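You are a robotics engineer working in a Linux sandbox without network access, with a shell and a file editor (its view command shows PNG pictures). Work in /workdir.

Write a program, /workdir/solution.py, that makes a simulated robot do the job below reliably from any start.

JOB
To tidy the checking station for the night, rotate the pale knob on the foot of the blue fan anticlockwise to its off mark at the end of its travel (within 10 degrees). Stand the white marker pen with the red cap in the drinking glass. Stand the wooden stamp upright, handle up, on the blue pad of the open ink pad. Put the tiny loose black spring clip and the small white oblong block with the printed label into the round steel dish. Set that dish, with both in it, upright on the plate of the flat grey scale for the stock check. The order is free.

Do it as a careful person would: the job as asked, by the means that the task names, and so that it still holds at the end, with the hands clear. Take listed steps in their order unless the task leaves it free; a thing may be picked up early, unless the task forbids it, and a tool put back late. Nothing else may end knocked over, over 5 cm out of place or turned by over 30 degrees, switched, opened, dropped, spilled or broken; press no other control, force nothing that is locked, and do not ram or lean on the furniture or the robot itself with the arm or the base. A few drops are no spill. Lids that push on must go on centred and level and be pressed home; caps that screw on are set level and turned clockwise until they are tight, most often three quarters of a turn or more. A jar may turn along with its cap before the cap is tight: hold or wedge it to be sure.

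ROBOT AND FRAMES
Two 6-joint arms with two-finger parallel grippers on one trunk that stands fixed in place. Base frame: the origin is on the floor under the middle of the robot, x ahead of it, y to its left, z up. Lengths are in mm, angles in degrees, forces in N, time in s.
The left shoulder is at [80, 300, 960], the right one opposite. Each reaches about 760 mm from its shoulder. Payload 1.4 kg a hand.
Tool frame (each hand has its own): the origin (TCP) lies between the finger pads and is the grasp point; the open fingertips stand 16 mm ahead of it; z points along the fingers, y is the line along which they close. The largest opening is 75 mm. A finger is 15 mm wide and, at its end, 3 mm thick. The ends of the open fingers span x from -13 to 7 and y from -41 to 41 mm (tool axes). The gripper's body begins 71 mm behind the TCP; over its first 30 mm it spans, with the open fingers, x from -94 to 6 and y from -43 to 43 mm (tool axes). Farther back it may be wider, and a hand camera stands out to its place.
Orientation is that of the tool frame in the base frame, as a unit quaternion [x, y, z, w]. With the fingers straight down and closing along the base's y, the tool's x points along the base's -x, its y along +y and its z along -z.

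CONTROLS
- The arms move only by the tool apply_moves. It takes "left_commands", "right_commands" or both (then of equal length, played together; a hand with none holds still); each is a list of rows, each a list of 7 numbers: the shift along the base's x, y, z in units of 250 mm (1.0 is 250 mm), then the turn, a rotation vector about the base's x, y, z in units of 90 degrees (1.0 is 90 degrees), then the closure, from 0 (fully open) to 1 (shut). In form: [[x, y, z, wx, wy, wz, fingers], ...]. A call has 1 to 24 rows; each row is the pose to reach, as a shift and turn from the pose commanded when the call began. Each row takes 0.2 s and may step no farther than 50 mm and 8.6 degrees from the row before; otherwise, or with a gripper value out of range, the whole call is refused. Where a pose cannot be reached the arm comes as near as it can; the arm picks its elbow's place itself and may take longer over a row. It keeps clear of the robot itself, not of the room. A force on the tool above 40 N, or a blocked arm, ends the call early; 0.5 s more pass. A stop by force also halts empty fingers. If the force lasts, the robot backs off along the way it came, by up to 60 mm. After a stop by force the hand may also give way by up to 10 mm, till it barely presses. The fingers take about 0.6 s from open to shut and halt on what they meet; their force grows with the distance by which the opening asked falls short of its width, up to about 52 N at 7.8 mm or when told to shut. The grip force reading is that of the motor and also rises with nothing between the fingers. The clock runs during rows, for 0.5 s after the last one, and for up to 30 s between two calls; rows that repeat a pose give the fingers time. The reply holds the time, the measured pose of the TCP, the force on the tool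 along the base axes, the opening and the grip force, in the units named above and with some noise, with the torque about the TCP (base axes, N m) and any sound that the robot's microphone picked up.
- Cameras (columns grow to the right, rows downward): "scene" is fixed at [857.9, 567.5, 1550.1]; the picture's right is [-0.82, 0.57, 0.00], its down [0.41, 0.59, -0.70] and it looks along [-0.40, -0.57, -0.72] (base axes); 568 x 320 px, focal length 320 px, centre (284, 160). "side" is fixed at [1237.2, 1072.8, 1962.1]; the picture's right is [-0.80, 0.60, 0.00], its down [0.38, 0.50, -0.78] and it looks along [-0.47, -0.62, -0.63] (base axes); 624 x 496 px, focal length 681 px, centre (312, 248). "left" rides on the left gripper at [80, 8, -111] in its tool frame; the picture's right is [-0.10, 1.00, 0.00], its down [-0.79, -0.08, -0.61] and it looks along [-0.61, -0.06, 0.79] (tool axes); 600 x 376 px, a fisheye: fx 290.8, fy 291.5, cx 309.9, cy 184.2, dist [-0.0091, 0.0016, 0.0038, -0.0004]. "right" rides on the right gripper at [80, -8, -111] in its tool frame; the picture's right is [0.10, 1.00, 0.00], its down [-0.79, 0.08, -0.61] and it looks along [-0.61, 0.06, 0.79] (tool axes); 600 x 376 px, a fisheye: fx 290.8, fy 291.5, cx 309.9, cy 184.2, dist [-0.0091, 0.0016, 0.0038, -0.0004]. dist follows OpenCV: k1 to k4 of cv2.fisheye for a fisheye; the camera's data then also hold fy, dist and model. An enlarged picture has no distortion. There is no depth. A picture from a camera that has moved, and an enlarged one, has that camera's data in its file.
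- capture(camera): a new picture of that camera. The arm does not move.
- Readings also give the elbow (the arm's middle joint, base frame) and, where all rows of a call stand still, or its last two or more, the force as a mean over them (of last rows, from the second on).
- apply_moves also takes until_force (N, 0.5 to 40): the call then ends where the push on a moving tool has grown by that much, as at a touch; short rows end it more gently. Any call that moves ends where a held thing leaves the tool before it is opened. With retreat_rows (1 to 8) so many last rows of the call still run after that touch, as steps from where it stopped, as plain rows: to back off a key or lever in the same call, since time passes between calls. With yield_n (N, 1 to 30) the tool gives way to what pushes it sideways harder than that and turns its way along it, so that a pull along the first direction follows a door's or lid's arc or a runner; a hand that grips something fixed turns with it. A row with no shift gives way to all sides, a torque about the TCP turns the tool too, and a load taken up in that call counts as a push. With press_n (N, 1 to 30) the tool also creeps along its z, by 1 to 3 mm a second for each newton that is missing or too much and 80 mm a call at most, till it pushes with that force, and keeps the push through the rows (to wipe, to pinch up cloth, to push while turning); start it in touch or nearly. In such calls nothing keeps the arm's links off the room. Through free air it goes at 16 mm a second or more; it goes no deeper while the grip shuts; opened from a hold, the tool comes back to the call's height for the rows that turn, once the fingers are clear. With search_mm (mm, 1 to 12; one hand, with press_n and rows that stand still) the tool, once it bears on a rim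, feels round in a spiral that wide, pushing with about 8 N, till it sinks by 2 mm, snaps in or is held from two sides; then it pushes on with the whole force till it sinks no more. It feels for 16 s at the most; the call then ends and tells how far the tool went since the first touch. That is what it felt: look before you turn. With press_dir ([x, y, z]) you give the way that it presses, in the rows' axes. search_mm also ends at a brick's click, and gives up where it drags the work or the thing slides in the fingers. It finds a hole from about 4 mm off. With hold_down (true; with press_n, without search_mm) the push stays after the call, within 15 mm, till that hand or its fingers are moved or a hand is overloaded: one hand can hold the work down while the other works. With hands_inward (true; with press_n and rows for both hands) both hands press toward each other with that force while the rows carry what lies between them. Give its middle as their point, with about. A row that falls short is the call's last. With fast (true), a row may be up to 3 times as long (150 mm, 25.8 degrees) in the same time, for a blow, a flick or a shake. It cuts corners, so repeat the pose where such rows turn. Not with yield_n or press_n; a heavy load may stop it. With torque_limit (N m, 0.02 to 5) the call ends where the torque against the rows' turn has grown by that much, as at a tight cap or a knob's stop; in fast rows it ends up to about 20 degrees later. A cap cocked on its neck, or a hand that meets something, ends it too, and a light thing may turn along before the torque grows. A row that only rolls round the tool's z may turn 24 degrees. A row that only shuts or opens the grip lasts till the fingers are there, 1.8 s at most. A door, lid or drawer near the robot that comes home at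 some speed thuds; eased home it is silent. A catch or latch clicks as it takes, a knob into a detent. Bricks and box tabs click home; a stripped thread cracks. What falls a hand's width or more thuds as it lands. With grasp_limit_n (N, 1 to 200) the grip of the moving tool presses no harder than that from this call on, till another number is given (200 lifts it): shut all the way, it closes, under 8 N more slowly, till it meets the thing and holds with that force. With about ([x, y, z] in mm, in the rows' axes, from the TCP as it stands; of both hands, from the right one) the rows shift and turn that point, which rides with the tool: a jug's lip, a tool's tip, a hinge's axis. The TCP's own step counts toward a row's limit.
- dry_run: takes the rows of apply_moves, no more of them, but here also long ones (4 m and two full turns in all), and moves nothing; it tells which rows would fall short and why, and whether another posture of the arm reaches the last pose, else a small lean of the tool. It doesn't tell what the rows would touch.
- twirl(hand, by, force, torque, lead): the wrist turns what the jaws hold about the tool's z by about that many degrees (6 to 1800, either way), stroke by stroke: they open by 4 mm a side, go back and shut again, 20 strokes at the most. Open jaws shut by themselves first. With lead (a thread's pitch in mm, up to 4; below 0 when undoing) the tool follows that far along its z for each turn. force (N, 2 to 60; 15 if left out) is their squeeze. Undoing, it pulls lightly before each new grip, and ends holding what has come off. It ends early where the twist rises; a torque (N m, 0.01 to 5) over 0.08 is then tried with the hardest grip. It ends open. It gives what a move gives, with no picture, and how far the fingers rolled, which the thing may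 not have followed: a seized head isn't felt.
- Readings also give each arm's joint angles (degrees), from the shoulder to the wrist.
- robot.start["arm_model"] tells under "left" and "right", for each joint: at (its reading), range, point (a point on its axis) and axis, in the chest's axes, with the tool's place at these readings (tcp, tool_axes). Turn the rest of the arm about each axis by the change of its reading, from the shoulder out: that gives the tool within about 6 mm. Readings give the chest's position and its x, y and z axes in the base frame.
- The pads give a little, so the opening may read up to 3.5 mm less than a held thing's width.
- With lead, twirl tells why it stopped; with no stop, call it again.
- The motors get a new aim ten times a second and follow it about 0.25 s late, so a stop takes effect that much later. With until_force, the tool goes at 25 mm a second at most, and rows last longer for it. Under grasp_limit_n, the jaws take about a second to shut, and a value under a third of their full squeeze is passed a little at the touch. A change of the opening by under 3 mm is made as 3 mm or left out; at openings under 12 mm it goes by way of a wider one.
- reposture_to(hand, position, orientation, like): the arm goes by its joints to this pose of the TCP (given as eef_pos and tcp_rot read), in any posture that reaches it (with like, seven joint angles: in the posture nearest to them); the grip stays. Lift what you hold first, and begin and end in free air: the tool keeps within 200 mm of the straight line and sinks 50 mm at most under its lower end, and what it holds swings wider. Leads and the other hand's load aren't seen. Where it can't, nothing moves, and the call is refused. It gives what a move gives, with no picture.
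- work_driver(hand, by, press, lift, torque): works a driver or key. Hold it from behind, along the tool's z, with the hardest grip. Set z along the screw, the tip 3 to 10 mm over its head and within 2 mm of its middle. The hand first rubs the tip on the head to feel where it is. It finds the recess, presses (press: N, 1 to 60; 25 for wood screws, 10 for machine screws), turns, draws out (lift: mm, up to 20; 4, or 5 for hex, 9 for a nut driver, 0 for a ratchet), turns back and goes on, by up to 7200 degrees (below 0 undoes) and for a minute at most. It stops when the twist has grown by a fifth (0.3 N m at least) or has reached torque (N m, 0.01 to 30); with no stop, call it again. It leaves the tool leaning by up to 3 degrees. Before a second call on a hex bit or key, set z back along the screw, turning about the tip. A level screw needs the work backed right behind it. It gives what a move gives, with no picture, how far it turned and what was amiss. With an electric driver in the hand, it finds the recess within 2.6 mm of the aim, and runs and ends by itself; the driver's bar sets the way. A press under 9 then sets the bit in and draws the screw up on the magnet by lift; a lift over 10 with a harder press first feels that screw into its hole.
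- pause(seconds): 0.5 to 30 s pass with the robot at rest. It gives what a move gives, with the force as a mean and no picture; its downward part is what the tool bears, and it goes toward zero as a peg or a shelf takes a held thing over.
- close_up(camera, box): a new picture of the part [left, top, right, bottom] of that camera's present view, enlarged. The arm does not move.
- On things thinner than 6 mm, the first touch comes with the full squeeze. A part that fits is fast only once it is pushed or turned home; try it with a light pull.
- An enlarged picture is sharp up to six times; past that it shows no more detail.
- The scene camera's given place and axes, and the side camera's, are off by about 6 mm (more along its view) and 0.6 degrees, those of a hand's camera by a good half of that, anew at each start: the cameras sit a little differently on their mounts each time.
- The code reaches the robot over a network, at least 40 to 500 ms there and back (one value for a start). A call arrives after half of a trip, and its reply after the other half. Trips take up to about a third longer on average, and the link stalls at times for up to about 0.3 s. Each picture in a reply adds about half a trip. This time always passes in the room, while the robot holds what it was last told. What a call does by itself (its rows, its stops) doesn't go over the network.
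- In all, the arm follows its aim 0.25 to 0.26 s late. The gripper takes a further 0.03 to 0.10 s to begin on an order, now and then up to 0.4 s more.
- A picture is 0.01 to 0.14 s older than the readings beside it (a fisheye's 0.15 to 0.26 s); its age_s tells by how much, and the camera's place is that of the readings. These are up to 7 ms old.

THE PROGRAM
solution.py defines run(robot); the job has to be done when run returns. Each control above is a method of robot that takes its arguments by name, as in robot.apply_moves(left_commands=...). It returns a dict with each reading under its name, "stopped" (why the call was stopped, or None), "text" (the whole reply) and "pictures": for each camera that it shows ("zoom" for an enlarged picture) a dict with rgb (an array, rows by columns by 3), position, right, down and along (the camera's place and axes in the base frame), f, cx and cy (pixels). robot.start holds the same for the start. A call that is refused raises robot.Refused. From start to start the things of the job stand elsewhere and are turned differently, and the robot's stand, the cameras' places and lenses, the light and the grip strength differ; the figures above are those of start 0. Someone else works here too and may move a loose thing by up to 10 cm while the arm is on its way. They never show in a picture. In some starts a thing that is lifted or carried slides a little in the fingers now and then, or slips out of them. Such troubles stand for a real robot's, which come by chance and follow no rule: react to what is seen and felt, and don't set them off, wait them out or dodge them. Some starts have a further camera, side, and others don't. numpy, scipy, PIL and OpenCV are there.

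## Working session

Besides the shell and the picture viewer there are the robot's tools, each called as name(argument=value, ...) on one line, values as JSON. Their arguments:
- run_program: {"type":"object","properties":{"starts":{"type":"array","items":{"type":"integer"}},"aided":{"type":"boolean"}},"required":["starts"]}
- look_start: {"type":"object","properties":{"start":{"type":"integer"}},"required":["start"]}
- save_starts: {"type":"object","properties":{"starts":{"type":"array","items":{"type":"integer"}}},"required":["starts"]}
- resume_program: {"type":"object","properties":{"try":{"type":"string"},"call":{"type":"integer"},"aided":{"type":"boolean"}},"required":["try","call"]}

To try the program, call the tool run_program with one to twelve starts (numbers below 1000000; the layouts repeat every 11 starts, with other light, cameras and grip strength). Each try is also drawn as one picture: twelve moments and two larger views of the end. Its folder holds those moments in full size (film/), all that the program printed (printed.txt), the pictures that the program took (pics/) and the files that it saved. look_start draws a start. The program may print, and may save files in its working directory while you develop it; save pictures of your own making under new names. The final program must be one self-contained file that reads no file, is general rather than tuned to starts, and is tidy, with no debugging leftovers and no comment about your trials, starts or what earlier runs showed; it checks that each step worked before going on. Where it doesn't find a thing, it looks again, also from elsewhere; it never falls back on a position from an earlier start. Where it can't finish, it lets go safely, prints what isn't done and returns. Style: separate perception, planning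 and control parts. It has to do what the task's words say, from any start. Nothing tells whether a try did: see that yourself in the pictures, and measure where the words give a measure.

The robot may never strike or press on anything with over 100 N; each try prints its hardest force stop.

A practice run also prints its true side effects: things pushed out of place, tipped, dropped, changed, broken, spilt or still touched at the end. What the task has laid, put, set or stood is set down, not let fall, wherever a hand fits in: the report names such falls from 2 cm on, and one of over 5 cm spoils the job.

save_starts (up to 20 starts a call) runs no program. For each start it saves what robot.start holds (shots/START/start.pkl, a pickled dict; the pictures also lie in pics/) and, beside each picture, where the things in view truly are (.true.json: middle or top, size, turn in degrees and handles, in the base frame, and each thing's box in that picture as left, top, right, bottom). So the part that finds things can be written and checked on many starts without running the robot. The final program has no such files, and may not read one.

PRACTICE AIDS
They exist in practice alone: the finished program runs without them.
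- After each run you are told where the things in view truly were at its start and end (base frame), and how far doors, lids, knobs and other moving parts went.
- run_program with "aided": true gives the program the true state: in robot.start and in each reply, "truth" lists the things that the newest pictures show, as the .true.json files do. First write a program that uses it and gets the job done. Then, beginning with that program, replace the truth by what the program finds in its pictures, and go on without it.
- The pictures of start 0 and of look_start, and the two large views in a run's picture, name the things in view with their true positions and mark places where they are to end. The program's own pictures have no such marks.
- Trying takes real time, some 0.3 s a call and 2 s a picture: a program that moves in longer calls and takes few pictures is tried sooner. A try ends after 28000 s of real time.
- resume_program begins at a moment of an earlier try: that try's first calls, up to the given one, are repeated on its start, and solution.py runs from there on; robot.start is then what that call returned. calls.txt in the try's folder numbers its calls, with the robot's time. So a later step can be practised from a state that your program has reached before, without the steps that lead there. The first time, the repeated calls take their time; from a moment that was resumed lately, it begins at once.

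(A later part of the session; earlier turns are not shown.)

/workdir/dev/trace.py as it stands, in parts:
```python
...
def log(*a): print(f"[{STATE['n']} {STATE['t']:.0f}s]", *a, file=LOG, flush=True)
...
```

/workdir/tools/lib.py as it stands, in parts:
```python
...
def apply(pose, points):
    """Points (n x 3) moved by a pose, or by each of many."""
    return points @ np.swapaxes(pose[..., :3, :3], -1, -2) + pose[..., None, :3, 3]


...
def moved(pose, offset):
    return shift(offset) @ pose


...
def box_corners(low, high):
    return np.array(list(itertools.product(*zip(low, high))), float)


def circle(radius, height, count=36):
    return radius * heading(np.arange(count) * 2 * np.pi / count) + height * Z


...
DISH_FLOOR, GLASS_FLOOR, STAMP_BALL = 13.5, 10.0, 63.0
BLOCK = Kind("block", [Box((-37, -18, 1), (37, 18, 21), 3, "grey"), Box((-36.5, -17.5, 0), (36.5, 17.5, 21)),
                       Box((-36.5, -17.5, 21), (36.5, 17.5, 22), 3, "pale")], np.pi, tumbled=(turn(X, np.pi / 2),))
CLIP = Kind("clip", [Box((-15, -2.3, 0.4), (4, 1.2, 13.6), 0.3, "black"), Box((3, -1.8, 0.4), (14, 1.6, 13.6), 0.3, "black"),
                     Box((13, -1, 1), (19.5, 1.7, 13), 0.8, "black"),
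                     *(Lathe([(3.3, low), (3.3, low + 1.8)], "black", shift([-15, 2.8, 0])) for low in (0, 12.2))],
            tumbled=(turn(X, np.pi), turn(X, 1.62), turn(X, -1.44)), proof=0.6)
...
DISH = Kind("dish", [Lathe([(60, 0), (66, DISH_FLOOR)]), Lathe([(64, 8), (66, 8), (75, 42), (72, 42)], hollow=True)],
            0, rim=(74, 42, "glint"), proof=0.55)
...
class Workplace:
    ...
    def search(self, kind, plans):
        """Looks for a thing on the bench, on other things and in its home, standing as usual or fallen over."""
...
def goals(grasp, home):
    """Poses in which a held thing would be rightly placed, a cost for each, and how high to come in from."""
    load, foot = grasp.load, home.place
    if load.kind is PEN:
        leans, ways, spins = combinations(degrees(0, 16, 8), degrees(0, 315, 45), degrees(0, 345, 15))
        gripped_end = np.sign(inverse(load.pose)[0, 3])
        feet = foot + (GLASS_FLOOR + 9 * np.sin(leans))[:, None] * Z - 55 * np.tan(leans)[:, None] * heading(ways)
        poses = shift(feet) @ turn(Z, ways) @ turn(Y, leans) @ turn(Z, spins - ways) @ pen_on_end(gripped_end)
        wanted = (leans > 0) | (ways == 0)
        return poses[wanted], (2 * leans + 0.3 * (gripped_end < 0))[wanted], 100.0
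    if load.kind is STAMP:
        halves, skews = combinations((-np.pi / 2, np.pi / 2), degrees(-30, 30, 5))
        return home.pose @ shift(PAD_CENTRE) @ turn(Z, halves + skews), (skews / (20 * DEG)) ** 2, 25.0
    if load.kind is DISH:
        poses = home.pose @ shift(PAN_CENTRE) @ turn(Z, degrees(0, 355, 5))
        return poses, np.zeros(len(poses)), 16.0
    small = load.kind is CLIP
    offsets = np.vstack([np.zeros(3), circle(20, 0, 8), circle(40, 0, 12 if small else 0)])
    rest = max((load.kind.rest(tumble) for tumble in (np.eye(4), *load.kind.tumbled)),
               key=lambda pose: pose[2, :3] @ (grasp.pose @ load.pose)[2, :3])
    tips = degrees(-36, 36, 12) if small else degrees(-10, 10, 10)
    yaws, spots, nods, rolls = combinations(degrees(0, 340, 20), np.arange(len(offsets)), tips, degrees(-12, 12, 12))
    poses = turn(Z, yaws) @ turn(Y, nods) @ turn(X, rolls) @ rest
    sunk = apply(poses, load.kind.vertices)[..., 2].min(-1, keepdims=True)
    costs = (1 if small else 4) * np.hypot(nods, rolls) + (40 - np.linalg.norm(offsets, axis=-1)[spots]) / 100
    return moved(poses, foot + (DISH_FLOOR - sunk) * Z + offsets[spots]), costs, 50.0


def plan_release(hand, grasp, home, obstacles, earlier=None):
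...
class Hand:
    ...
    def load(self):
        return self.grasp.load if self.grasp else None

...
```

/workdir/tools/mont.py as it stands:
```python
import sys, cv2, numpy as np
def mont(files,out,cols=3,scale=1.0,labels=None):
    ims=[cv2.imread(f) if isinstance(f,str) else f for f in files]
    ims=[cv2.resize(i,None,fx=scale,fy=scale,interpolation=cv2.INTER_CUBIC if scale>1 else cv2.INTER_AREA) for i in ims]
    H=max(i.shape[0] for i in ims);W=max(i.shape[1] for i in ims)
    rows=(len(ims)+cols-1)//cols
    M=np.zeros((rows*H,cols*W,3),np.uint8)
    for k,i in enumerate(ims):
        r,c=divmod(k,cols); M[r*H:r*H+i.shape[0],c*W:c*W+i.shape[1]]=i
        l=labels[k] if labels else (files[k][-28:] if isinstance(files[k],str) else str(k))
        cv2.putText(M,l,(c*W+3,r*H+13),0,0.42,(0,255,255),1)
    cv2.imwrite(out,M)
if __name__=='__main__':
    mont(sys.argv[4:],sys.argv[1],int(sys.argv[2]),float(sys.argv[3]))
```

View /workdir/v/v1.png

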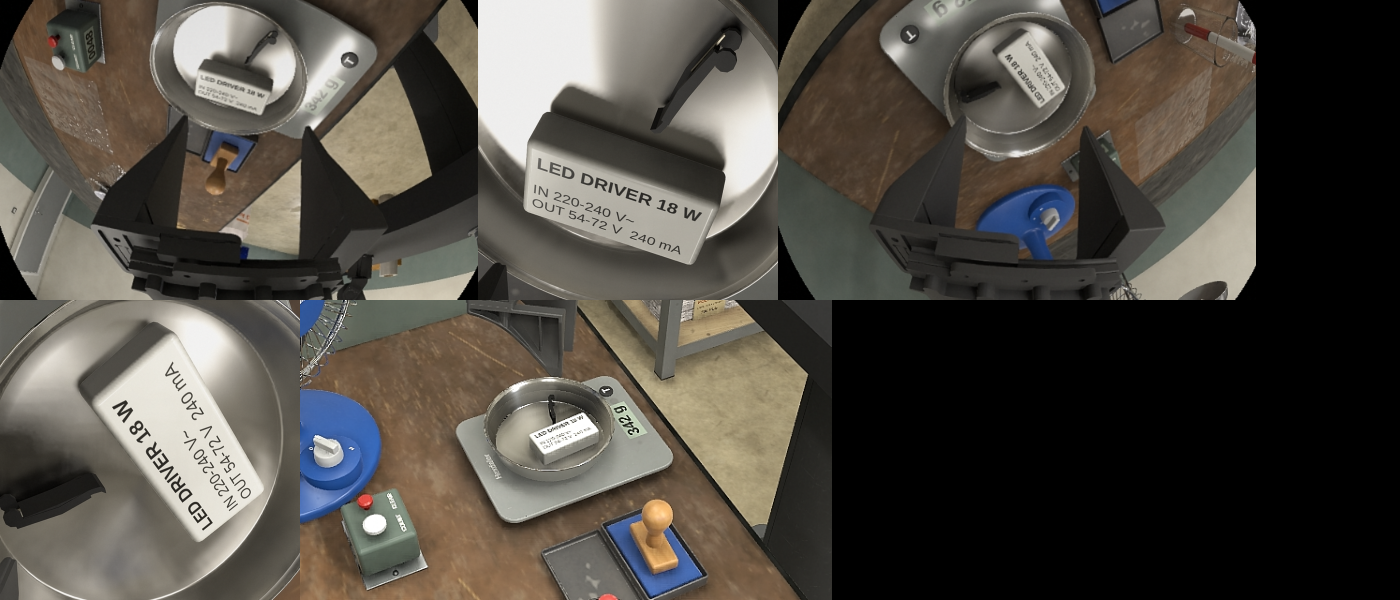

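```bash
cd /workdir && cat tools/replay.py; cat /tmp/c3.py; cat /tmp/c1.py; cat /tmp/mc.py
```

```text
import sys,pickle,time; sys.path.insert(0,'/workdir/tools')
from lib import *
from mont import mont
np.set_printoptions(precision=2,suppress=True,linewidth=170)
def load(path):
    """hands, cameras, list of views of a recorded run (masks made as in the run)"""
    start,calls=pickle.load(open(path+'/log.pkl','rb'))
    class R: pass
    r=R(); r.start=start
    hands={s:Hand(r,s) for s in SIDES}; cams=Cameras(r,hands); views=[]; last={}
    for name,k,rep in calls:
        if name in('apply_moves','pause'):
            for s in SIDES:
                if s+'_commands' in k: hands[s].take(rep)
        elif name=='capture':
            r.capture=lambda camera: rep
            c=k['camera']
            if c=='scene': v=cams.overview=cams.view(rep['pictures']['scene'],cams.overview.station)
            else: v=cams.from_hand(hands[c])
            last[c]=v; v.kind='full'; views.append(v)
        elif name=='close_up':
            c=k['camera']; v=cams.view(rep['pictures']['zoom'],last.get(c,cams.overview).station); v.kind='zoom'; views.append(v)
    return start,hands,cams,views
def truth_of(start):
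    return {t['name']+(' top' if 'top' in t else ''):t for t in start['truth']}
def bgr(v): return np.ascontiguousarray(v.rgb[...,::-1])
def landmark_errors(views,T):
    """offset of a few coloured landmarks from the truth, median over views"""
    out={}
    marks={'pad':(T['ink pad top']['top'],75,lambda r,g,b:b>1.45*r),
           'block':(np.add(T['LED driver']['centre'],[0,0,4]),60,lambda r,g,b:(b>105)&(b>.75*r)),
           'tare':(T['check scale tare button']['centre'],28,lambda r,g,b:g<75)}
    if 'count key' in T: marks['key']=(np.add(T['count key']['centre'],[0,0,1]),32,lambda r,g,b:b>125)
    for n,(c,h,f) in marks.items():
        c=np.array(c,float); g=np.arange(-h,h+.1,.5); P=c+g[:,None,None]*X+g[None,:,None]*Y; res=[]
        for v in views:
            px=v.project(P)
            if sample(v.clear,px).min()<.9 or unit(v.place-c)[2]<.55: continue
            m=f(*cv2.split(sample(v.rgb,px).astype(float))).astype(np.uint8)
            m=cv2.morphologyEx(m,cv2.MORPH_CLOSE,square(9))
            k,lab,st,cen=cv2.connectedComponentsWithStats(m)
            if k<2: continue
            i=1+st[1:,4].argmax(); (u,w),_,_=cv2.minAreaRect(np.argwhere(lab==i).astype(np.float32)); res.append((u*.5-h,w*.5-h))
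        if res: out[n]=(len(res),np.median(res,0).round(1))
    return out

def calibrated(path):
    """survey views of a recorded run, calibrated; cached"""
    import os
    if os.path.exists(path+'/cal.pkl'):
        out=pickle.load(open(path+'/cal.pkl','rb'))
        for b in {v.balance for v in out[2]}: b.learn([v for v in out[2] if v.balance is b])
        return out
    start,hands,cams,views=load(path)
    for s,h in hands.items(): h.errors.sightings=find_fingertips([v for v in views if v.station.side==s and v.kind=='full'],h.lens,75)
    use=[v for v in views if v.station.side or v.kind=='zoom']
    C=Calibration({s:h.errors for s,h in hands.items()}); C.add(use,[40,12,4])
    for s,b in cams.balances.items(): b.learn([v for v in use if v.station.side==s])
    out=(start,{s:h.errors for s,h in hands.items()},use,[C.support(s) for s in C.stations])
    pickle.dump(out,open(path+'/cal.pkl','wb')); return out
def crop(v,c,half,px=400):
    c=np.array(c,float); ray=unit(c-v.place); r=unit(np.cross(ray,Z)); d=np.cross(ray,r)
    g=np.linspace(-half,half,px); P=c+g[None,:,None]*r+g[:,None,None]*d
    im=cv2.remap(bgr(v),v.project(P).astype(np.float32),None,cv2.INTER_CUBIC)
    def pr(Q):
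        q=Q-v.place; q=q*(np.linalg.norm(c-v.place)/(q@ray))[...,None]+v.place-c
        return np.stack([q@r,q@d],-1)/half*(px-1)/2+(px-1)/2
    return im,pr
def dots(im,pr,P,col=(0,255,0),r=12):
    for p in pr(np.array(P,float).reshape(-1,3)): cv2.circle(im,tuple(np.round(np.clip(p,-999,9999)*16).astype(int)),r,col,-1,cv2.LINE_AA,4)
def overlay(t,v,px=400,others=(),zoom=1.15,hidden=False):
    im,pr=crop(v,t.middle,t.kind.radius*zoom+5,px)
    P,N,off,ev,share,pixel=sightlines(t,v,others,2.0)
    if hidden:
        for p in t.kind.parts:
            if not p.colour: dots(im,pr,apply(t.pose,p.vertices),(255,200,0),9)
    if len(P):
        good=ev[:,np.abs(off)<1.2+pixel/2].max(1)>.5
        dots(im,pr,P[good]); dots(im,pr,P[~good],(0,0,255))
    return im

def ortho(views,pose,z,half,px=400,n=3):
    """best views laid flat in a thing's frame (x down, y right), with a 10 mm dot grid"""
    g=np.linspace(-half,half,px); P=apply(pose,(g[:,None,None]*X+g[None,:,None]*Y+z*Z).reshape(-1,3)).reshape(px,px,3)
    c=P[px//2,px//2]; vs=sorted(views,key=lambda v:-sample(v.clear,v.project(P[::20,::20])).mean()**3*v.focal[0]/np.linalg.norm(c-v.place))[:n]
    im=np.mean([cv2.remap(bgr(v),v.project(P).astype(np.float32),None,cv2.INTER_CUBIC) for v in vs],0).astype(np.uint8)
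    for a in range(-int(half//10)*10,int(half),10):
        for b in range(-int(half//10)*10,int(half),10):
            cv2.circle(im,(int((b+half)/2/half*(px-1)*16),int((a+half)/2/half*(px-1)*16)),10,(0,0,255) if a%50==0 or b%50==0 else (0,255,255),-1,cv2.LINE_AA,4)
    return im
NAMES={'scale':'check scale','dish':'steel parts dish','ink pad':'ink pad top','glass':'tumbler','block':'LED driver','pen':'marker pen','stamp':'rubber stamp','clip':'spare clip','fan':'desk fan speed dial'}
def compare(found,T):
    """misses against the truth after the best common shift and turn"""
    A,B,N=[],[],[]
    for t in found:
        if t.kind.name in NAMES:
            e=T[NAMES[t.kind.name]]; B.append(e.get('centre',e.get('top'))[:2]); N.append(t)
            A.append((t.pose@KNOB_SEAT)[:2,3] if t.kind is FAN else t.place[:2])
    A,B=np.array(A),np.array(B); M=cv2.estimateAffinePartial2D(A,B,ransacReprojThreshold=4)[0]
    ang=np.arctan2(M[1,0],M[0,0]); R=turn(Z,ang)[:2,:2]; d=A@R.T-B; d-=np.median(d,0); out=[]
    for t,m in zip(N,d):
        e=T[NAMES[t.kind.name]]; y=np.degrees(yaw_of(t.pose)+ang)
        if t.kind is PAD: u=np.subtract(T['ink pad']['centre'],e['top']); y=wrap(y-np.degrees(np.arctan2(u[1],u[0])),360)
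        elif t.kind is FAN: y-=125
        elif t.kind in (PEN,BLOCK,STAMP): y=wrap(y-e['yaw'],180)
        out.append(f"{t.kind.name} {m[0]:.1f},{m[1]:.1f}"+(f" {y:.0f}d" if t.kind.period else '')+f" q{t.quality:.2f}")
    return '; '.join(out)
KIND={k.name:k for k in (FAN,SCALE,DISH,PAD,COUNTER,GLASS,BLOCK,PEN,STAMP,CLIP)}
def world(n):
    """hands, things and clutter of a recorded survey"""
    import os
    if not os.path.exists(f'/tmp/world{n}.pkl'):
        start,errors,use,sup=calibrated(f'runs/007_start{n}')
        found=[Thing(KIND[k],p) for k,p in pickle.load(open(f'/tmp/found{n}.pkl','rb')) if k!='clip']
        found.append(Plans(use,(300,-540),(820,560)).find(CLIP,found))
        pickle.dump((start,{s:e.values for s,e in errors.items()},[(t.kind.name,t.pose) for t in found],Clutter(use,found)),open(f'/tmp/world{n}.pkl','wb'))
    start,vals,found,cl=pickle.load(open(f'/tmp/world{n}.pkl','rb'))
    class R: pass
    r=R(); r.start=start; hands={s:Hand(r,s) for s in SIDES}
    for s in SIDES: hands[s].errors.change(vals[s]-hands[s].errors.values)
    return hands,{KIND[k]:Thing(KIND[k],p) for k,p in found},cl
def describe(hand,pose):
    j,room=hand.solve(pose); z=pose[:3,2]
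    return f"p{np.degrees(np.arccos(-z[2])):.0f} j5 {np.degrees(j[4])-90:.0f} j6 {np.degrees(j[5]):.0f} r{np.degrees(room):.0f}"
KIND['knob']=KNOB
def load_fit(path):
    d=pickle.load(open(path,'rb')); views=[]
    for e in d['views']:
        v=View.__new__(View); v.rgb=cv2.imdecode(e['png'],1); v.size=np.array(v.rgb.shape[1::-1]); v.clear=np.unpackbits(e['clear'])[:v.rgb[...,0].size].reshape(v.rgb.shape[:2]).astype(np.float32)
        v.focal,v.centre,v.bend=e['focal'],e['centre'],e['bend']; v.station=Station(e['pose'],e['pose']); v.balance=Balance(); v.balance.offset=e['offset']; views.append(v)
    k=KIND[d['kind']]
    return Thing(k,d['pose']),Thing(k,d['before']),views,[Thing(KIND[n],p) for n,p in d['others']],d['truth']
def run_world(path):
    start,vals,found,away=pickle.load(open(path,'rb'))
    class R: pass
    r=R(); r.start=start; hands={s:Hand(r,s) for s in SIDES}
    for s in SIDES: hands[s].errors.change(vals[s]-hands[s].errors.values)
    cl=Clutter.__new__(Clutter); cl.grid=Grid(np.array([200.0, -700.0]), np.array([920.0, 760.0]), 4.0); cl.away=away
    return hands,{KIND[k]:Thing(KIND[k],p) for k,p in found},cl
def why(hand,poses,opening,T,cl,load=None,floor=None):
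    """gaps to each thing along poses"""
    j,room=hand.solve(poses); out=[f"room {np.degrees(room.min()):.0f}"]
    class No:
        def distance(self,p): return np.full(p.shape[:-1],200.)
    for name,ob in [(t.kind.name,Obstacles([t],No())) for t in T.values() if not load or t.kind is not load.kind]+[('clutter',Obstacles([],cl)),('bench',Obstacles([],No()))]:
        b,f=ob.gaps(hand,j,opening,load,floor)
        if b.min()<25 or f.min()<10: out.append(f"{name} {b.min():.0f}/{f.min():.1f}")
    return '; '.join(out)

def replay_run(path, upto=10**9):
    """yields (call number, hands, cameras, view) for each picture of a traced run; the last capture at a pose only"""
    import glob, json, os
    w=sorted(glob.glob(path+'/world_*.pkl'))
    start=pickle.load(open(path+'/start.pkl','rb')) if os.path.exists(path+'/start.pkl') else pickle.load(open(w[0],'rb'))[0]
    def pic(f):
        d=json.load(open(f)); d['rgb']=cv2.imread(f[:-4]+'png')[...,::-1]; return d
    for c in start['pictures']: start['pictures'][c]=pic(f'{path}/pics/000_{c}.json')
    class R: pass
    r=R(); r.start=start; hands={s:Hand(r,s) for s in SIDES}; cams=Cameras(r,hands)
    files=[f for f in sorted(glob.glob(path+'/pics/*.json'),key=lambda f:int(os.path.basename(f).split('_')[0])) if '/000_' not in f]
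    calls=[l.split()[-1] for l in open(path+'/calls.txt') if l.split()[-1] in ('apply_moves','pause','capture','close_up','reposture_to')]
    sends={d['n']:d for d in pickle.load(open(path+'/sends.pkl','rb'))}; last=None
    for n,name in enumerate(calls,1):
        if n>upto: break
        if n in sends:
            d=sends[n]; h=hands[d['side']]; h.drift=np.clip(h.drift+(d['after']-h.read_joints)/(0.15*DEG),-1,1); h.read_joints=d['after']; h.read_pose=h.nominal.forward(d['after'])
        if name=='capture':
            f=files.pop(0); s=f[:-5].split('_')[-1]
            if calls[n:n+2]==['pause','capture']: continue
            h=hands[s]; p=pic(f); st=Station(camera_pose(p),None,s,h.read_joints,h.drift); st.pose=h.errors.camera(st)[0]; last=st
            yield n,hands,cams,cams.view(p,st)
        elif name=='close_up':
            p=pic(files.pop(0)); st=cams.overview.station if p['position'][2]>1400 else last
            v=cams.view(p,st); v.zoom=True; yield n,hands,cams,v
def support(C,station):
    count=0
    for views,rays in C.ties.items():
        if station in (views[0].station,views[1].station):
            here,there=(C.bench_spots(v.station,r)[0] for v,r in zip(views,rays)); count+=np.sum(np.linalg.norm(here-there,axis=-1)<1.0)
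    return count
def replay_survey(gen):
    views=[]
    for n,hands,cams,v in gen:
        views.append(v)
        if len(views)==18: break
    for s,h in hands.items(): h.errors.sightings=find_fingertips([v for v in views if v.station.side==s],h.lens,75)
    C=Calibration({s:h.errors for s,h in hands.items()}); C.add(views,(40,12,4))
    for s,b in cams.balances.items(): b.learn([v for v in views if v.station.side==s])
    return hands,cams,C,views
import sys; sys.path.insert(0,'/workdir/tools')
from replay import *
for f in sys.argv[1:]:
    t,b,views,others,T=load_fit(f)
    w=Workplace(); w.things.update({o.kind:o for o in others}); w.things[b.kind]=b; w.missing.clear()
    m=w.match(b.kind,views); print(f,m.middle,round(m.quality,2),[ (o.kind.name,o.distance(t.middle[None]).round(1)) for o in others if o.distance(t.middle[None])<30])
    if m.quality<.6: print('  search',w.search_near(b.kind,views),w.things[b.kind].middle,w.things[b.kind].quality)
import sys; sys.path.insert(0,'/workdir/tools')
from replay import *
for w in sys.argv[1:]:
    hands,T,cl=run_world(w); print(w,{t.kind.name:(t.place.round(),round(np.degrees(yaw_of(t.pose)))) for t in T.values() if t.kind in (CLIP,DISH,BLOCK,COUNTER,SCALE,GLASS)})
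    ob=Obstacles(T.values(),cl)
    for s,h in hands.items():
        G=plan_grasps(h,T[CLIP],ob); print(s,len(G))
        for g in G[:4]:
            r=plan_release(h,g,T[DISH],ob)
            print(f"  {g.cost:.1f}",describe(h,g.pose),g.pose[:3,2],why(h,ways_in(g.pose[None],g.approach[None])[0],g.opening,T,cl,None,760),'| rel',r and f"{r.cost:.1f}")
import sys; sys.path.insert(0,'/workdir/tools')
from replay import *
kind=KIND[sys.argv[1]]; rng=np.random.default_rng(int(sys.argv[2])); N=int(sys.argv[3]); placed=len(sys.argv)>4
res=[]
for i in range(N):
    n=100+i%11; hands,T,cl=world(n)
    if placed or kind in (BLOCK,PEN,STAMP): T[DISH]=Thing(DISH,T[SCALE].pose@shift(PAN_CENTRE))
    while True:
        d=rng.uniform(60,100)*heading(rng.uniform(0,7)); yaw=rng.uniform(-.5,.5)
        t=Thing(kind,moved(pivoted(T[kind].pose,T[kind].place,yaw*Z),d)); P=apply(t.pose,kind.skin)
        if P[:,0].min()>285 and min(o.distance(P).min() for o in T.values() if o.kind is not kind)>15 and cl.distance(P).min()>15: break
    T[kind]=t; ob=Obstacles(T.values(),cl); t0=time.process_time()
    r={s:plan_transfer(h,t,T[HOMES[kind]],ob) for s,h in hands.items()}
    s=min(r,key=lambda s:r[s][1]); g,c=r[s]; res.append(c)
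    near=min((o for o in T.values() if o.kind is not kind),key=lambda o:o.distance(P).min())
    if c>5: print(n,t.place[:2].round(),f"yaw {np.degrees(yaw_of(t.pose)):.0f} near {near.kind.name} {near.distance(P).min():.0f} cpu {time.process_time()-t0:.0f}",g and f"{s[0]} {g.cost:.1f} of {c:.1f} {describe(hands[s],g.pose)}" or f"NONE {[len(plan_grasps(h,t,ob)) for h in hands.values()]}",flush=True)
print(kind.name,np.sort(res).round(1))
```

```bash
cd /workdir && for d in runs/019_start*; do echo -n "$d: "; grep read_knob $d/log.txt | sed -E 's/.*setting ([-0-9.]+) true ([-0-9.]+).*/\1(\2)/' | tr '\n' ' '; echo; done; echo; for d in runs/018_start*; do echo -n "$d: "; grep read_knob $d/log.txt | sed -E 's/.*setting ([-0-9.]+) true ([-0-9.]+).*/\1(\2)/' | tr '\n' ' '; echo; done
python - <<'E'
import re,glob,numpy as np
for run in ('018','019'):
    v=[]
    for f in glob.glob(f'/workdir/runs/{run}_start*/log.txt'):
        for l in open(f):
            m=re.search(r'\] settle \[(.*?)\]',l)
            if m: v.append(np.linalg.norm([float(x) for x in m.group(1).split()]))
    print(run,len(v),np.percentile(v,[50,75,90,95,100]).round(1))
E
grep -hE "fingers asked 0|TROUBLE" runs/019_start*/log.txt | sed -E 's/^\[[^]]*\] *//' | sort | uniq -c | sort -rn | grep -v "fingers asked" | head -20
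```

```text
runs/019_start115: 75.5(80.0) 0.8(0.3) -1.2(0.3) 
runs/019_start120: 77.9(80.0) 43.6(41.6) 2.0(0.7) 0.6(0.7) 
runs/019_start121: 77.4(80.0) 3.1(0.7) 2.6(0.7) 
runs/019_start122: 74.8(80.0) 0.9(0.4) 0.7(0.4) 
runs/019_start123: 75.6(80.0) 0.1(0.7) -0.8(0.7) 
runs/019_start124: 79.5(80.0) 2.7(0.7) 0.1(0.7) 
runs/019_start125: 74.6(80.0) 0.3(0.7) 1.3(0.7) 
runs/019_start126: 75.7(80.0) 18.3(15.6) 3.1(0.7) 2.4(0.7) 
runs/019_start127: 76.5(80.0) 1.2(0.7) 1.5(0.7) 
runs/019_start128: 77.7(80.0) 43.9(41.5) 42.3(39.8) 42.5(39.5) 41.8(39.5) 2.1(0.7) 1.5(0.7) 
runs/019_start129: 79.5(80.0) 43.1(43.3) -1.1(0.7) -2.4(0.7) 

runs/018_start101: 76.2(80.0) 1.8(0.7) -1.1(0.7) 
runs/018_start102: 80.5(80.0) 23.2(20.3) 3.3(0.7) -0.1(0.7) 
runs/018_start103: 75.8(80.0) 1.4(0.5) 0.9(0.5) 
runs/018_start104: 75.9(80.0) 31.7(34.4) 2.0(0.7) 2.3(0.7) 
runs/018_start109: 76.4(80.0) 76.6(78.7) 24.1(21.7) 2.0(0.7) 1.5(0.7) 
runs/018_start115: 75.8(80.0) 33.6(35.0) 0.8(0.6) -0.3(0.6) 
runs/018_start116: 75.3(80.0) 23.6(23.3) 0.9(0.7) 1.4(0.7) 
runs/018_start117: 77.4(80.0) 2.5(0.3) 3.4(0.3) 
runs/018_start118: 79.1(80.0) 24.7(25.9) -0.4(0.7) 0.4(0.7) 
runs/018_start119: 76.0(80.0) 0.7(0.7) 3.2(0.7) 
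018 246 [ 1.   1.4  1.9  2.7 10.9]
019 270 [ 1.1  1.5  2.1  2.5 14.7]
      4 TROUBLE in locate the clip is not where it was
      4 TROUBLE in bring_home the clip is nowhere to be seen
      1 TROUBLE in switch_off_fan the knob stays 42 degrees from the mark
      1 TROUBLE in pick_up the clip is no longer where it was
      1 TROUBLE in bring_home the clip is not in its place
```

```bash
cd /workdir && grep -E "read_knob|plan_stroke|push_knob|\] miss" runs/019_start128/log.txt | awk '/\] miss/{n++; if ($0 !~ /miss (-1[0-9]|-[0-9]|[0-9]|-0) /) next} {print}' | cut -c1-190 | head -90
```

```text
[40 104s] read_knob knob [691.9 -74.2 808.6] yaw -131 tilt 0 q0.97 e2.9 v2 true [693. -77. 807.] setting 77.7 true 80.0 
[40 104s] plan_stroke cost 0.0 way -6 yaw -6 r [626. -60. 823.] p69 j5 38 j6 -71 r28 
[44 115s] push_knob knob [691.8 -74.5 809.2] yaw -131 tilt 0 q0.96 e1.5 v1 moved [-0.1 -0.3  0.5] 0.0d true [693. -77. 807.]
[57 132s] miss -19 at [-18.5  -0.1  56.3] miss [ 0.1 -0.3 -0.7] felt [-4.6, -3.1, 2.0] knob 80.0 
[58 134s] miss -16 at [-15.8  -0.9  57. ] miss [ 0.2 -0.3  0. ] felt [-4.9, -2.5, 2.2] knob 80.0 
[59 135s] miss -15 at [-15.4  -1.   56. ] miss [-0.7  0.4 -1. ] felt [-6.2, -3.6, 2.6] knob 79.8 
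[60 136s] miss -13 at [-15.3  -1.4  55.6] miss [-2.   1.2 -1.3] felt [-5.5, -2.5, 2.2] knob 79.7 
[61 137s] miss -12 at [-15.3  -2.3  54.8] miss [-3.3  1.6 -1.9] felt [-7.1, -2.1, 1.3] knob 79.7 
[62 138s] miss -10 at [-14.9  -2.2  53.5] miss [-4.2  2.9 -3.1] felt [-8.9, -2.9, 2.7] knob 79.7 
[63 140s] miss -9 at [-14.4  -1.9  53.5] miss [-4.9  3.8 -2.6] felt [-10.1, -2.3, 2.5] knob 76.5 
[64 141s] miss -8 at [-11.4  -6.4  53.5] miss [-3.8 -0.5 -1.9] felt [-6.3, -2.8, 2.1] knob 59.4 
[65 142s] miss -6 at [-11.1  -6.1  53.2] miss [-4.7  0.1 -1.5] felt [-10.0, -4.5, 3.7] knob 59.2 
[66 143s] miss -5 at [-9.9 -5.9 53.1] miss [-4.8  0.6 -0.9] felt [-4.6, 0.2, 1.8] knob 58.6 
[67 144s] miss -4 at [-9.3 -6.4 52.4] miss [-5.6  0.6 -1.6] felt [-13.2, -3.3, 5.5] knob 58.3 
[68 146s] miss -2 at [-8.4 -7.1 52.3] miss [-6.1  0.2 -1.7] felt [-12.6, -3.4, 5.2] knob 57.7 
[69 147s] miss -1 at [-8.4 -7.3 52.4] miss [-7.5  0.5 -1.6] felt [-14.2, -3.0, 4.0] knob 56.9 
[70 148s] miss 0 at [-7.5 -6.6 52.2] miss [-7.8  1.5 -1.8] felt [-18.5, -5.6, 7.1] knob 53.5 
[71 150s] miss 2 at [-6.  -3.8 52.8] miss [-7.4  4.6 -1.2] felt [-10.9, -2.7, 5.0] knob 41.4 
[72 151s] miss 3 at [-5.8 -3.7 52.5] miss [-8.5  5.1 -1.5] felt [-12.8, -2.4, 6.0] knob 41.4 
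[80 165s] read_knob knob [691.3 -74.4 808.6] yaw -97 tilt 0 q0.98 e2.9 v2 true [693. -77. 807.] setting 43.9 true 41.5 
[80 165s] plan_stroke cost 0.0 way -6 yaw -6 r [626. -60. 823.] p69 j5 38 j6 -72 r28 
[84 176s] push_knob knob [691.4 -73.9 809. ] yaw -97 tilt 0 q0.95 e1.5 v1 moved [0.1 0.5 0.3] 0.0d true [693. -77. 807.]
[97 194s] miss -19 at [-18.4   0.6  57.2] miss [0.2 0.4 0.2] felt [-5.8, -3.7, 2.7] knob 41.5 
[98 195s] miss -16 at [-16.3  -1.1  55.8] miss [-0.4 -0.4 -1.2] felt [-3.3, -2.2, 2.1] knob 41.5 
[99 196s] miss -15 at [-15.   -1.9  56.1] miss [-0.4 -0.5 -0.8] felt [-5.7, -2.5, 1.9] knob 41.5 
[100 197s] miss -13 at [-13.5  -3.5  56.4] miss [-0.4 -1.1 -0.4] felt [-6.2, -2.0, 1.3] knob 41.5 
[101 198s] miss -12 at [-12.   -4.6  56.6] miss [-0.2 -1.1 -0.1] felt [-5.7, -3.4, 3.0] knob 41.5 
[102 200s] miss -10 at [-10.9  -4.6  56.6] miss [-0.4  0.1  0. ] felt [-5.1, -3.1, 2.5] knob 41.5 
[103 201s] miss -9 at [-9.2 -5.5 56.5] miss [-0.1 -0.3  0.5] felt [-4.3, -2.3, 2.3] knob 41.5 
[104 202s] miss -8 at [-7.6 -6.  55.6] miss [ 0.1 -0.6  0.2] felt [-5.6, -2.8, 2.8] knob 41.5 
[105 203s] miss -6 at [-6.6 -5.7 54.4] miss [-0.2  0.1 -0.3] felt [-6.2, -3.5, 2.9] knob 41.4 
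[106 204s] miss -5 at [-6.3 -5.5 53.2] miss [-1.3  0.6 -0.8] felt [-2.3, 0.1, 1.5] knob 41.3 
[107 206s] miss -4 at [-6.3 -5.6 52.8] miss [-2.6  1.  -1.2] felt [-8.8, -3.4, 3.6] knob 41.3 
[108 207s] miss -2 at [-5.8 -5.9 52.6] miss [-3.4  1.1 -1.4] felt [-10.3, -3.2, 4.4] knob 41.3 
[109 208s] miss -1 at [-5.9 -5.9 52.6] miss [-4.9  1.5 -1.4] felt [-11.0, -3.4, 4.1] knob 41.2 
[110 209s] miss 0 at [-5.4 -6.1 52.5] miss [-5.8  1.8 -1.5] felt [-10.5, -3.8, 3.7] knob 41.2 
[111 210s] miss 2 at [-4.9 -6.4 52.5] miss [-6.7  1.9 -1.5] felt [-11.8, -3.2, 3.9] knob 41.1 
[112 212s] miss 3 at [-4.6 -6.7 52.3] miss [-7.7  2.  -1.7] felt [-14.0, -2.8, 4.9] knob 41.1 
[113 213s] miss 5 at [-4.1 -7.3 52.2] miss [-8.6  1.8 -1.8] felt [-14.0, -3.6, 5.6] knob 39.6 
[121 227s] read_knob knob [691.  -74.4 808.6] yaw -95 tilt 0 q0.98 e2.9 v2 true [693. -77. 807.] setting 42.3 true 39.8 
[121 227s] plan_stroke cost 0.0 way -6 yaw -6 r [625. -60. 823.] p69 j5 38 j6 -72 r28 
[125 238s] push_knob knob [691.1 -74.1 809.1] yaw -95 tilt 0 q0.96 e1.5 v1 moved [0.1 0.3 0.4] 0.0d true [693. -77. 807.]
[138 255s] miss -19 at [-18.9  -0.1  57.4] miss [-0.4 -0.3  0.4] felt [-3.8, -2.4, 2.4] knob 39.8 
[139 256s] miss -16 at [-16.1   0.2  56.8] miss [-0.   0.9 -0.2] felt [-6.0, -1.5, 3.3] knob 39.8 
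[140 258s] miss -15 at [-14.3  -2.4  56.6] miss [ 0.2 -1.1 -0.4] felt [-4.6, -1.9, 2.0] knob 39.8 
[141 259s] miss -13 at [-12.6  -3.8  57.3] miss [ 0.4 -1.5  0.4] felt [-5.1, -2.8, 2.3] knob 39.8 
[142 260s] miss -12 at [-11.9  -4.3  57.1] miss [-0.1 -0.8  0.4] felt [-4.5, -2.4, 0.9] knob 39.8 
[143 261s] miss -10 at [-10.2  -5.4  57.2] miss [ 0.2 -0.9  0.7] felt [-6.0, -2.9, 2.2] knob 39.8 
[144 262s] miss -9 at [-8.6 -6.3 56.6] miss [ 0.4 -1.2  0.5] felt [-3.7, -2.0, 2.3] knob 39.8 
[145 264s] miss -8 at [-8.1 -7.  56.4] miss [-0.5 -1.5  1. ] felt [-5.6, -2.4, 1.8] knob 39.8 
[146 265s] miss -6 at [-6.8 -6.3 56.2] miss [-0.5 -0.6  1.5] felt [-5.4, -3.4, 2.6] knob 39.8 
[147 266s] miss -5 at [-6.3 -6.8 54.4] miss [-1.3 -0.7  0.4] felt [-8.3, -3.3, 3.0] knob 39.6 
[148 267s] miss -4 at [-5.6 -6.1 54.6] miss [-1.9  0.4  0.6] felt [-6.9, -1.1, 3.1] knob 39.5 
[149 268s] miss -2 at [-5.2 -5.8 54.3] miss [-2.8  1.1  0.3] felt [-10.1, -3.3, 4.0] knob 39.5 
[150 270s] miss -1 at [-4.5 -6.5 54.1] miss [-3.5  0.8  0.1] felt [-11.1, -3.1, 3.9] knob 39.5 
[151 271s] miss 0 at [-4.3 -6.5 54. ] miss [-4.7  1.2  0. ] felt [-12.0, -3.9, 3.8] knob 39.4 
[152 272s] miss 2 at [-4.3 -6.5 53.9] miss [-6.   1.7 -0.1] felt [-12.9, -3.0, 4.4] knob 39.4 
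[153 273s] miss 3 at [-4.  -6.6 53.7] miss [-7.1  2.1 -0.3] felt [-14.0, -4.1, 6.3] knob 39.3 
[154 274s] miss 5 at [-4.  -6.5 53.7] miss [-8.4  2.6 -0.3] felt [-15.3, -2.6, 5.4] knob 39.3 
[162 289s] read_knob knob [690.9 -74.4 808.6] yaw -96 tilt 0 q0.98 e2.9 v2 true [693. -77. 807.] setting 42.5 true 39.5 
[170 306s] read_knob knob [690.9 -74.3 808.6] yaw -95 tilt 0 q0.97 e2.9 v2 true [693. -77. 807.] setting 41.8 true 39.5 
[170 306s] plan_stroke cost 0.0 way -6 yaw -6 r [625. -60. 823.] p69 j5 38 j6 -72 r28 
[174 319s] push_knob knob [690.9 -74.3 809.2] yaw -95 tilt 0 q0.95 e1.5 v1 moved [0.  0.  0.5] 0.0d true [693. -77. 807.]
[187 336s] miss -19 at [-18.9  -0.3  56.9] miss [-0.4 -0.5 -0.1] felt [-3.9, -2.7, 2.4] knob 39.5 
[188 337s] miss -16 at [-15.6  -0.5  57. ] miss [ 0.4  0.1 -0. ] felt [-7.0, -3.2, 2.9] knob 39.5 
[189 339s] miss -15 at [-14.9  -1.2  56.9] miss [-0.3  0.1 -0.1] felt [-5.2, -2.0, 2.4] knob 39.5 
[190 340s] miss -13 at [-13.4  -2.3  56.8] miss [-0.2  0.1  0. ] felt [-5.7, -3.7, 2.6] knob 39.5 
[191 341s] miss -12 at [-11.4  -3.5  56.7] miss [ 0.5 -0.   0. ] felt [-6.0, -2.5, 2.2] knob 39.5 
[192 342s] miss -10 at [-10.7  -4.7  56.7] miss [-0.3 -0.   0.1] felt [-3.9, -3.0, 1.7] knob 39.5 
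[193 344s] miss -9 at [-9.4 -4.7 56.7] miss [-0.3  0.5  0.6] felt [-5.2, -2.9, 2.4] knob 39.5 
[194 345s] miss -8 at [-7.9 -5.9 55.4] miss [-0.2 -0.5  0.1] felt [-6.0, -3.4, 2.8] knob 39.5 
[195 346s] miss -6 at [-6.6 -6.  54.4] miss [-0.2 -0.3 -0.3] felt [-5.0, -2.0, 2.1] knob 39.5 
[196 347s] miss -5 at [-6.4 -6.  51.4] miss [-1.4  0.1 -2.6] felt [-6.1, -3.4, 1.9] knob 39.5 
[197 348s] miss -4 at [-6.1 -5.9 51.1] miss [-2.5  0.7 -2.9] felt [-8.1, -3.1, 3.3] knob 39.5 
[198 350s] miss -2 at [-6.  -5.9 51. ] miss [-3.6  1.2 -3. ] felt [-9.5, -3.7, 3.4] knob 39.4 
[199 351s] miss -1 at [-5.9 -6.  50.7] miss [-4.9  1.5 -3.3] felt [-10.4, -3.0, 3.3] knob 38.0 
[200 352s] miss 0 at [-5.3 -5.9 50.8] miss [-5.6  1.9 -3.2] felt [-10.9, -3.5, 3.8] knob 33.6 
[201 353s] miss 2 at [-4.5 -6.2 50.9] miss [-6.2  2.  -3.1] felt [-9.9, -3.9, 4.3] knob 26.8 
[202 354s] miss 3 at [-3.9 -6.9 51. ] miss [-7.1  1.7 -3. ] felt [-10.8, -4.1, 3.2] knob 24.7 
[203 356s] miss 5 at [  2.2 -11.9  52.8] miss [-2.8 -3.4 -1.2] felt [-5.9, -2.7, 2.7] knob 0.0 
[204 357s] miss 6 at [  3.7 -12.8  51.1] miss [-2.7 -4.  -2.9] felt [-6.5, -2.5, 2.3] knob -0.0 
[212 372s] read_knob knob [690.8 -74.2 808.6] yaw 125 tilt 0 q0.95 e2.9 v2 true [693. -77. 807.] setting 2.1 true 0.7 
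[451 888s] read_knob knob [691.6 -75.2 808.6] yaw 124 tilt 0 q0.98 e3.0 v2 true [693. -77. 807.] setting 1.5 true 0.7 
```

```bash
cd /workdir && cp -r src /tmp/src_019 && python - <<'E'
import re
def sub(path, old, new):
    s=open(path).read(); assert s.count(old)==1,(path,old,s.count(old)); open(path,'w').write(s.replace(old,new))
d='src/d_planning.py'
sub(d,'''    small = load.kind is CLIP
    offsets = np.vstack([np.zeros(3), circle(20, 0, 8), circle(40, 0, 12 if small else 0)])
''','''    small = load.kind is CLIP
    reach = 40 if small else 27
    offsets = np.vstack([np.zeros(3), circle(reach / 2, 0, 8), circle(reach, 0, 12)])
''')
sub(d,'''    costs = (1 if small else 4) * np.hypot(nods, rolls) + (40 - np.linalg.norm(offsets, axis=-1)[spots]) / 100
    return moved(poses, foot + (DISH_FLOOR - sunk) * Z + offsets[spots]), costs, 50.0

''','''    central = 1 - np.linalg.norm(offsets, axis=-1)[spots] / reach
    costs = np.hypot(nods, rolls) + 1.2 * central if small else 4 * np.hypot(nods, rolls) + 0.3 * central
    return moved(poses, foot + (DISH_FLOOR - sunk) * Z + offsets[spots]), costs, 50.0


def crowding(kind, poses, things):
    """The cost of setting a thing down on the clip or close by it. The clip is too slim to count as an obstacle."""
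    clip = [apply(thing.pose, box_corners(*CLIP.corners[[0, -1]] / 2 + CLIP.middle / 2)) for thing in things if thing.kind is CLIP]
    return 0

''')
E
python - <<'E'
import sys; sys.path.insert(0,'/workdir/tools')
from lib import *
print(len(CLIP.skin),len(BLOCK.skin),len(DISH.skin))
E
```

```text
91 151 276
```

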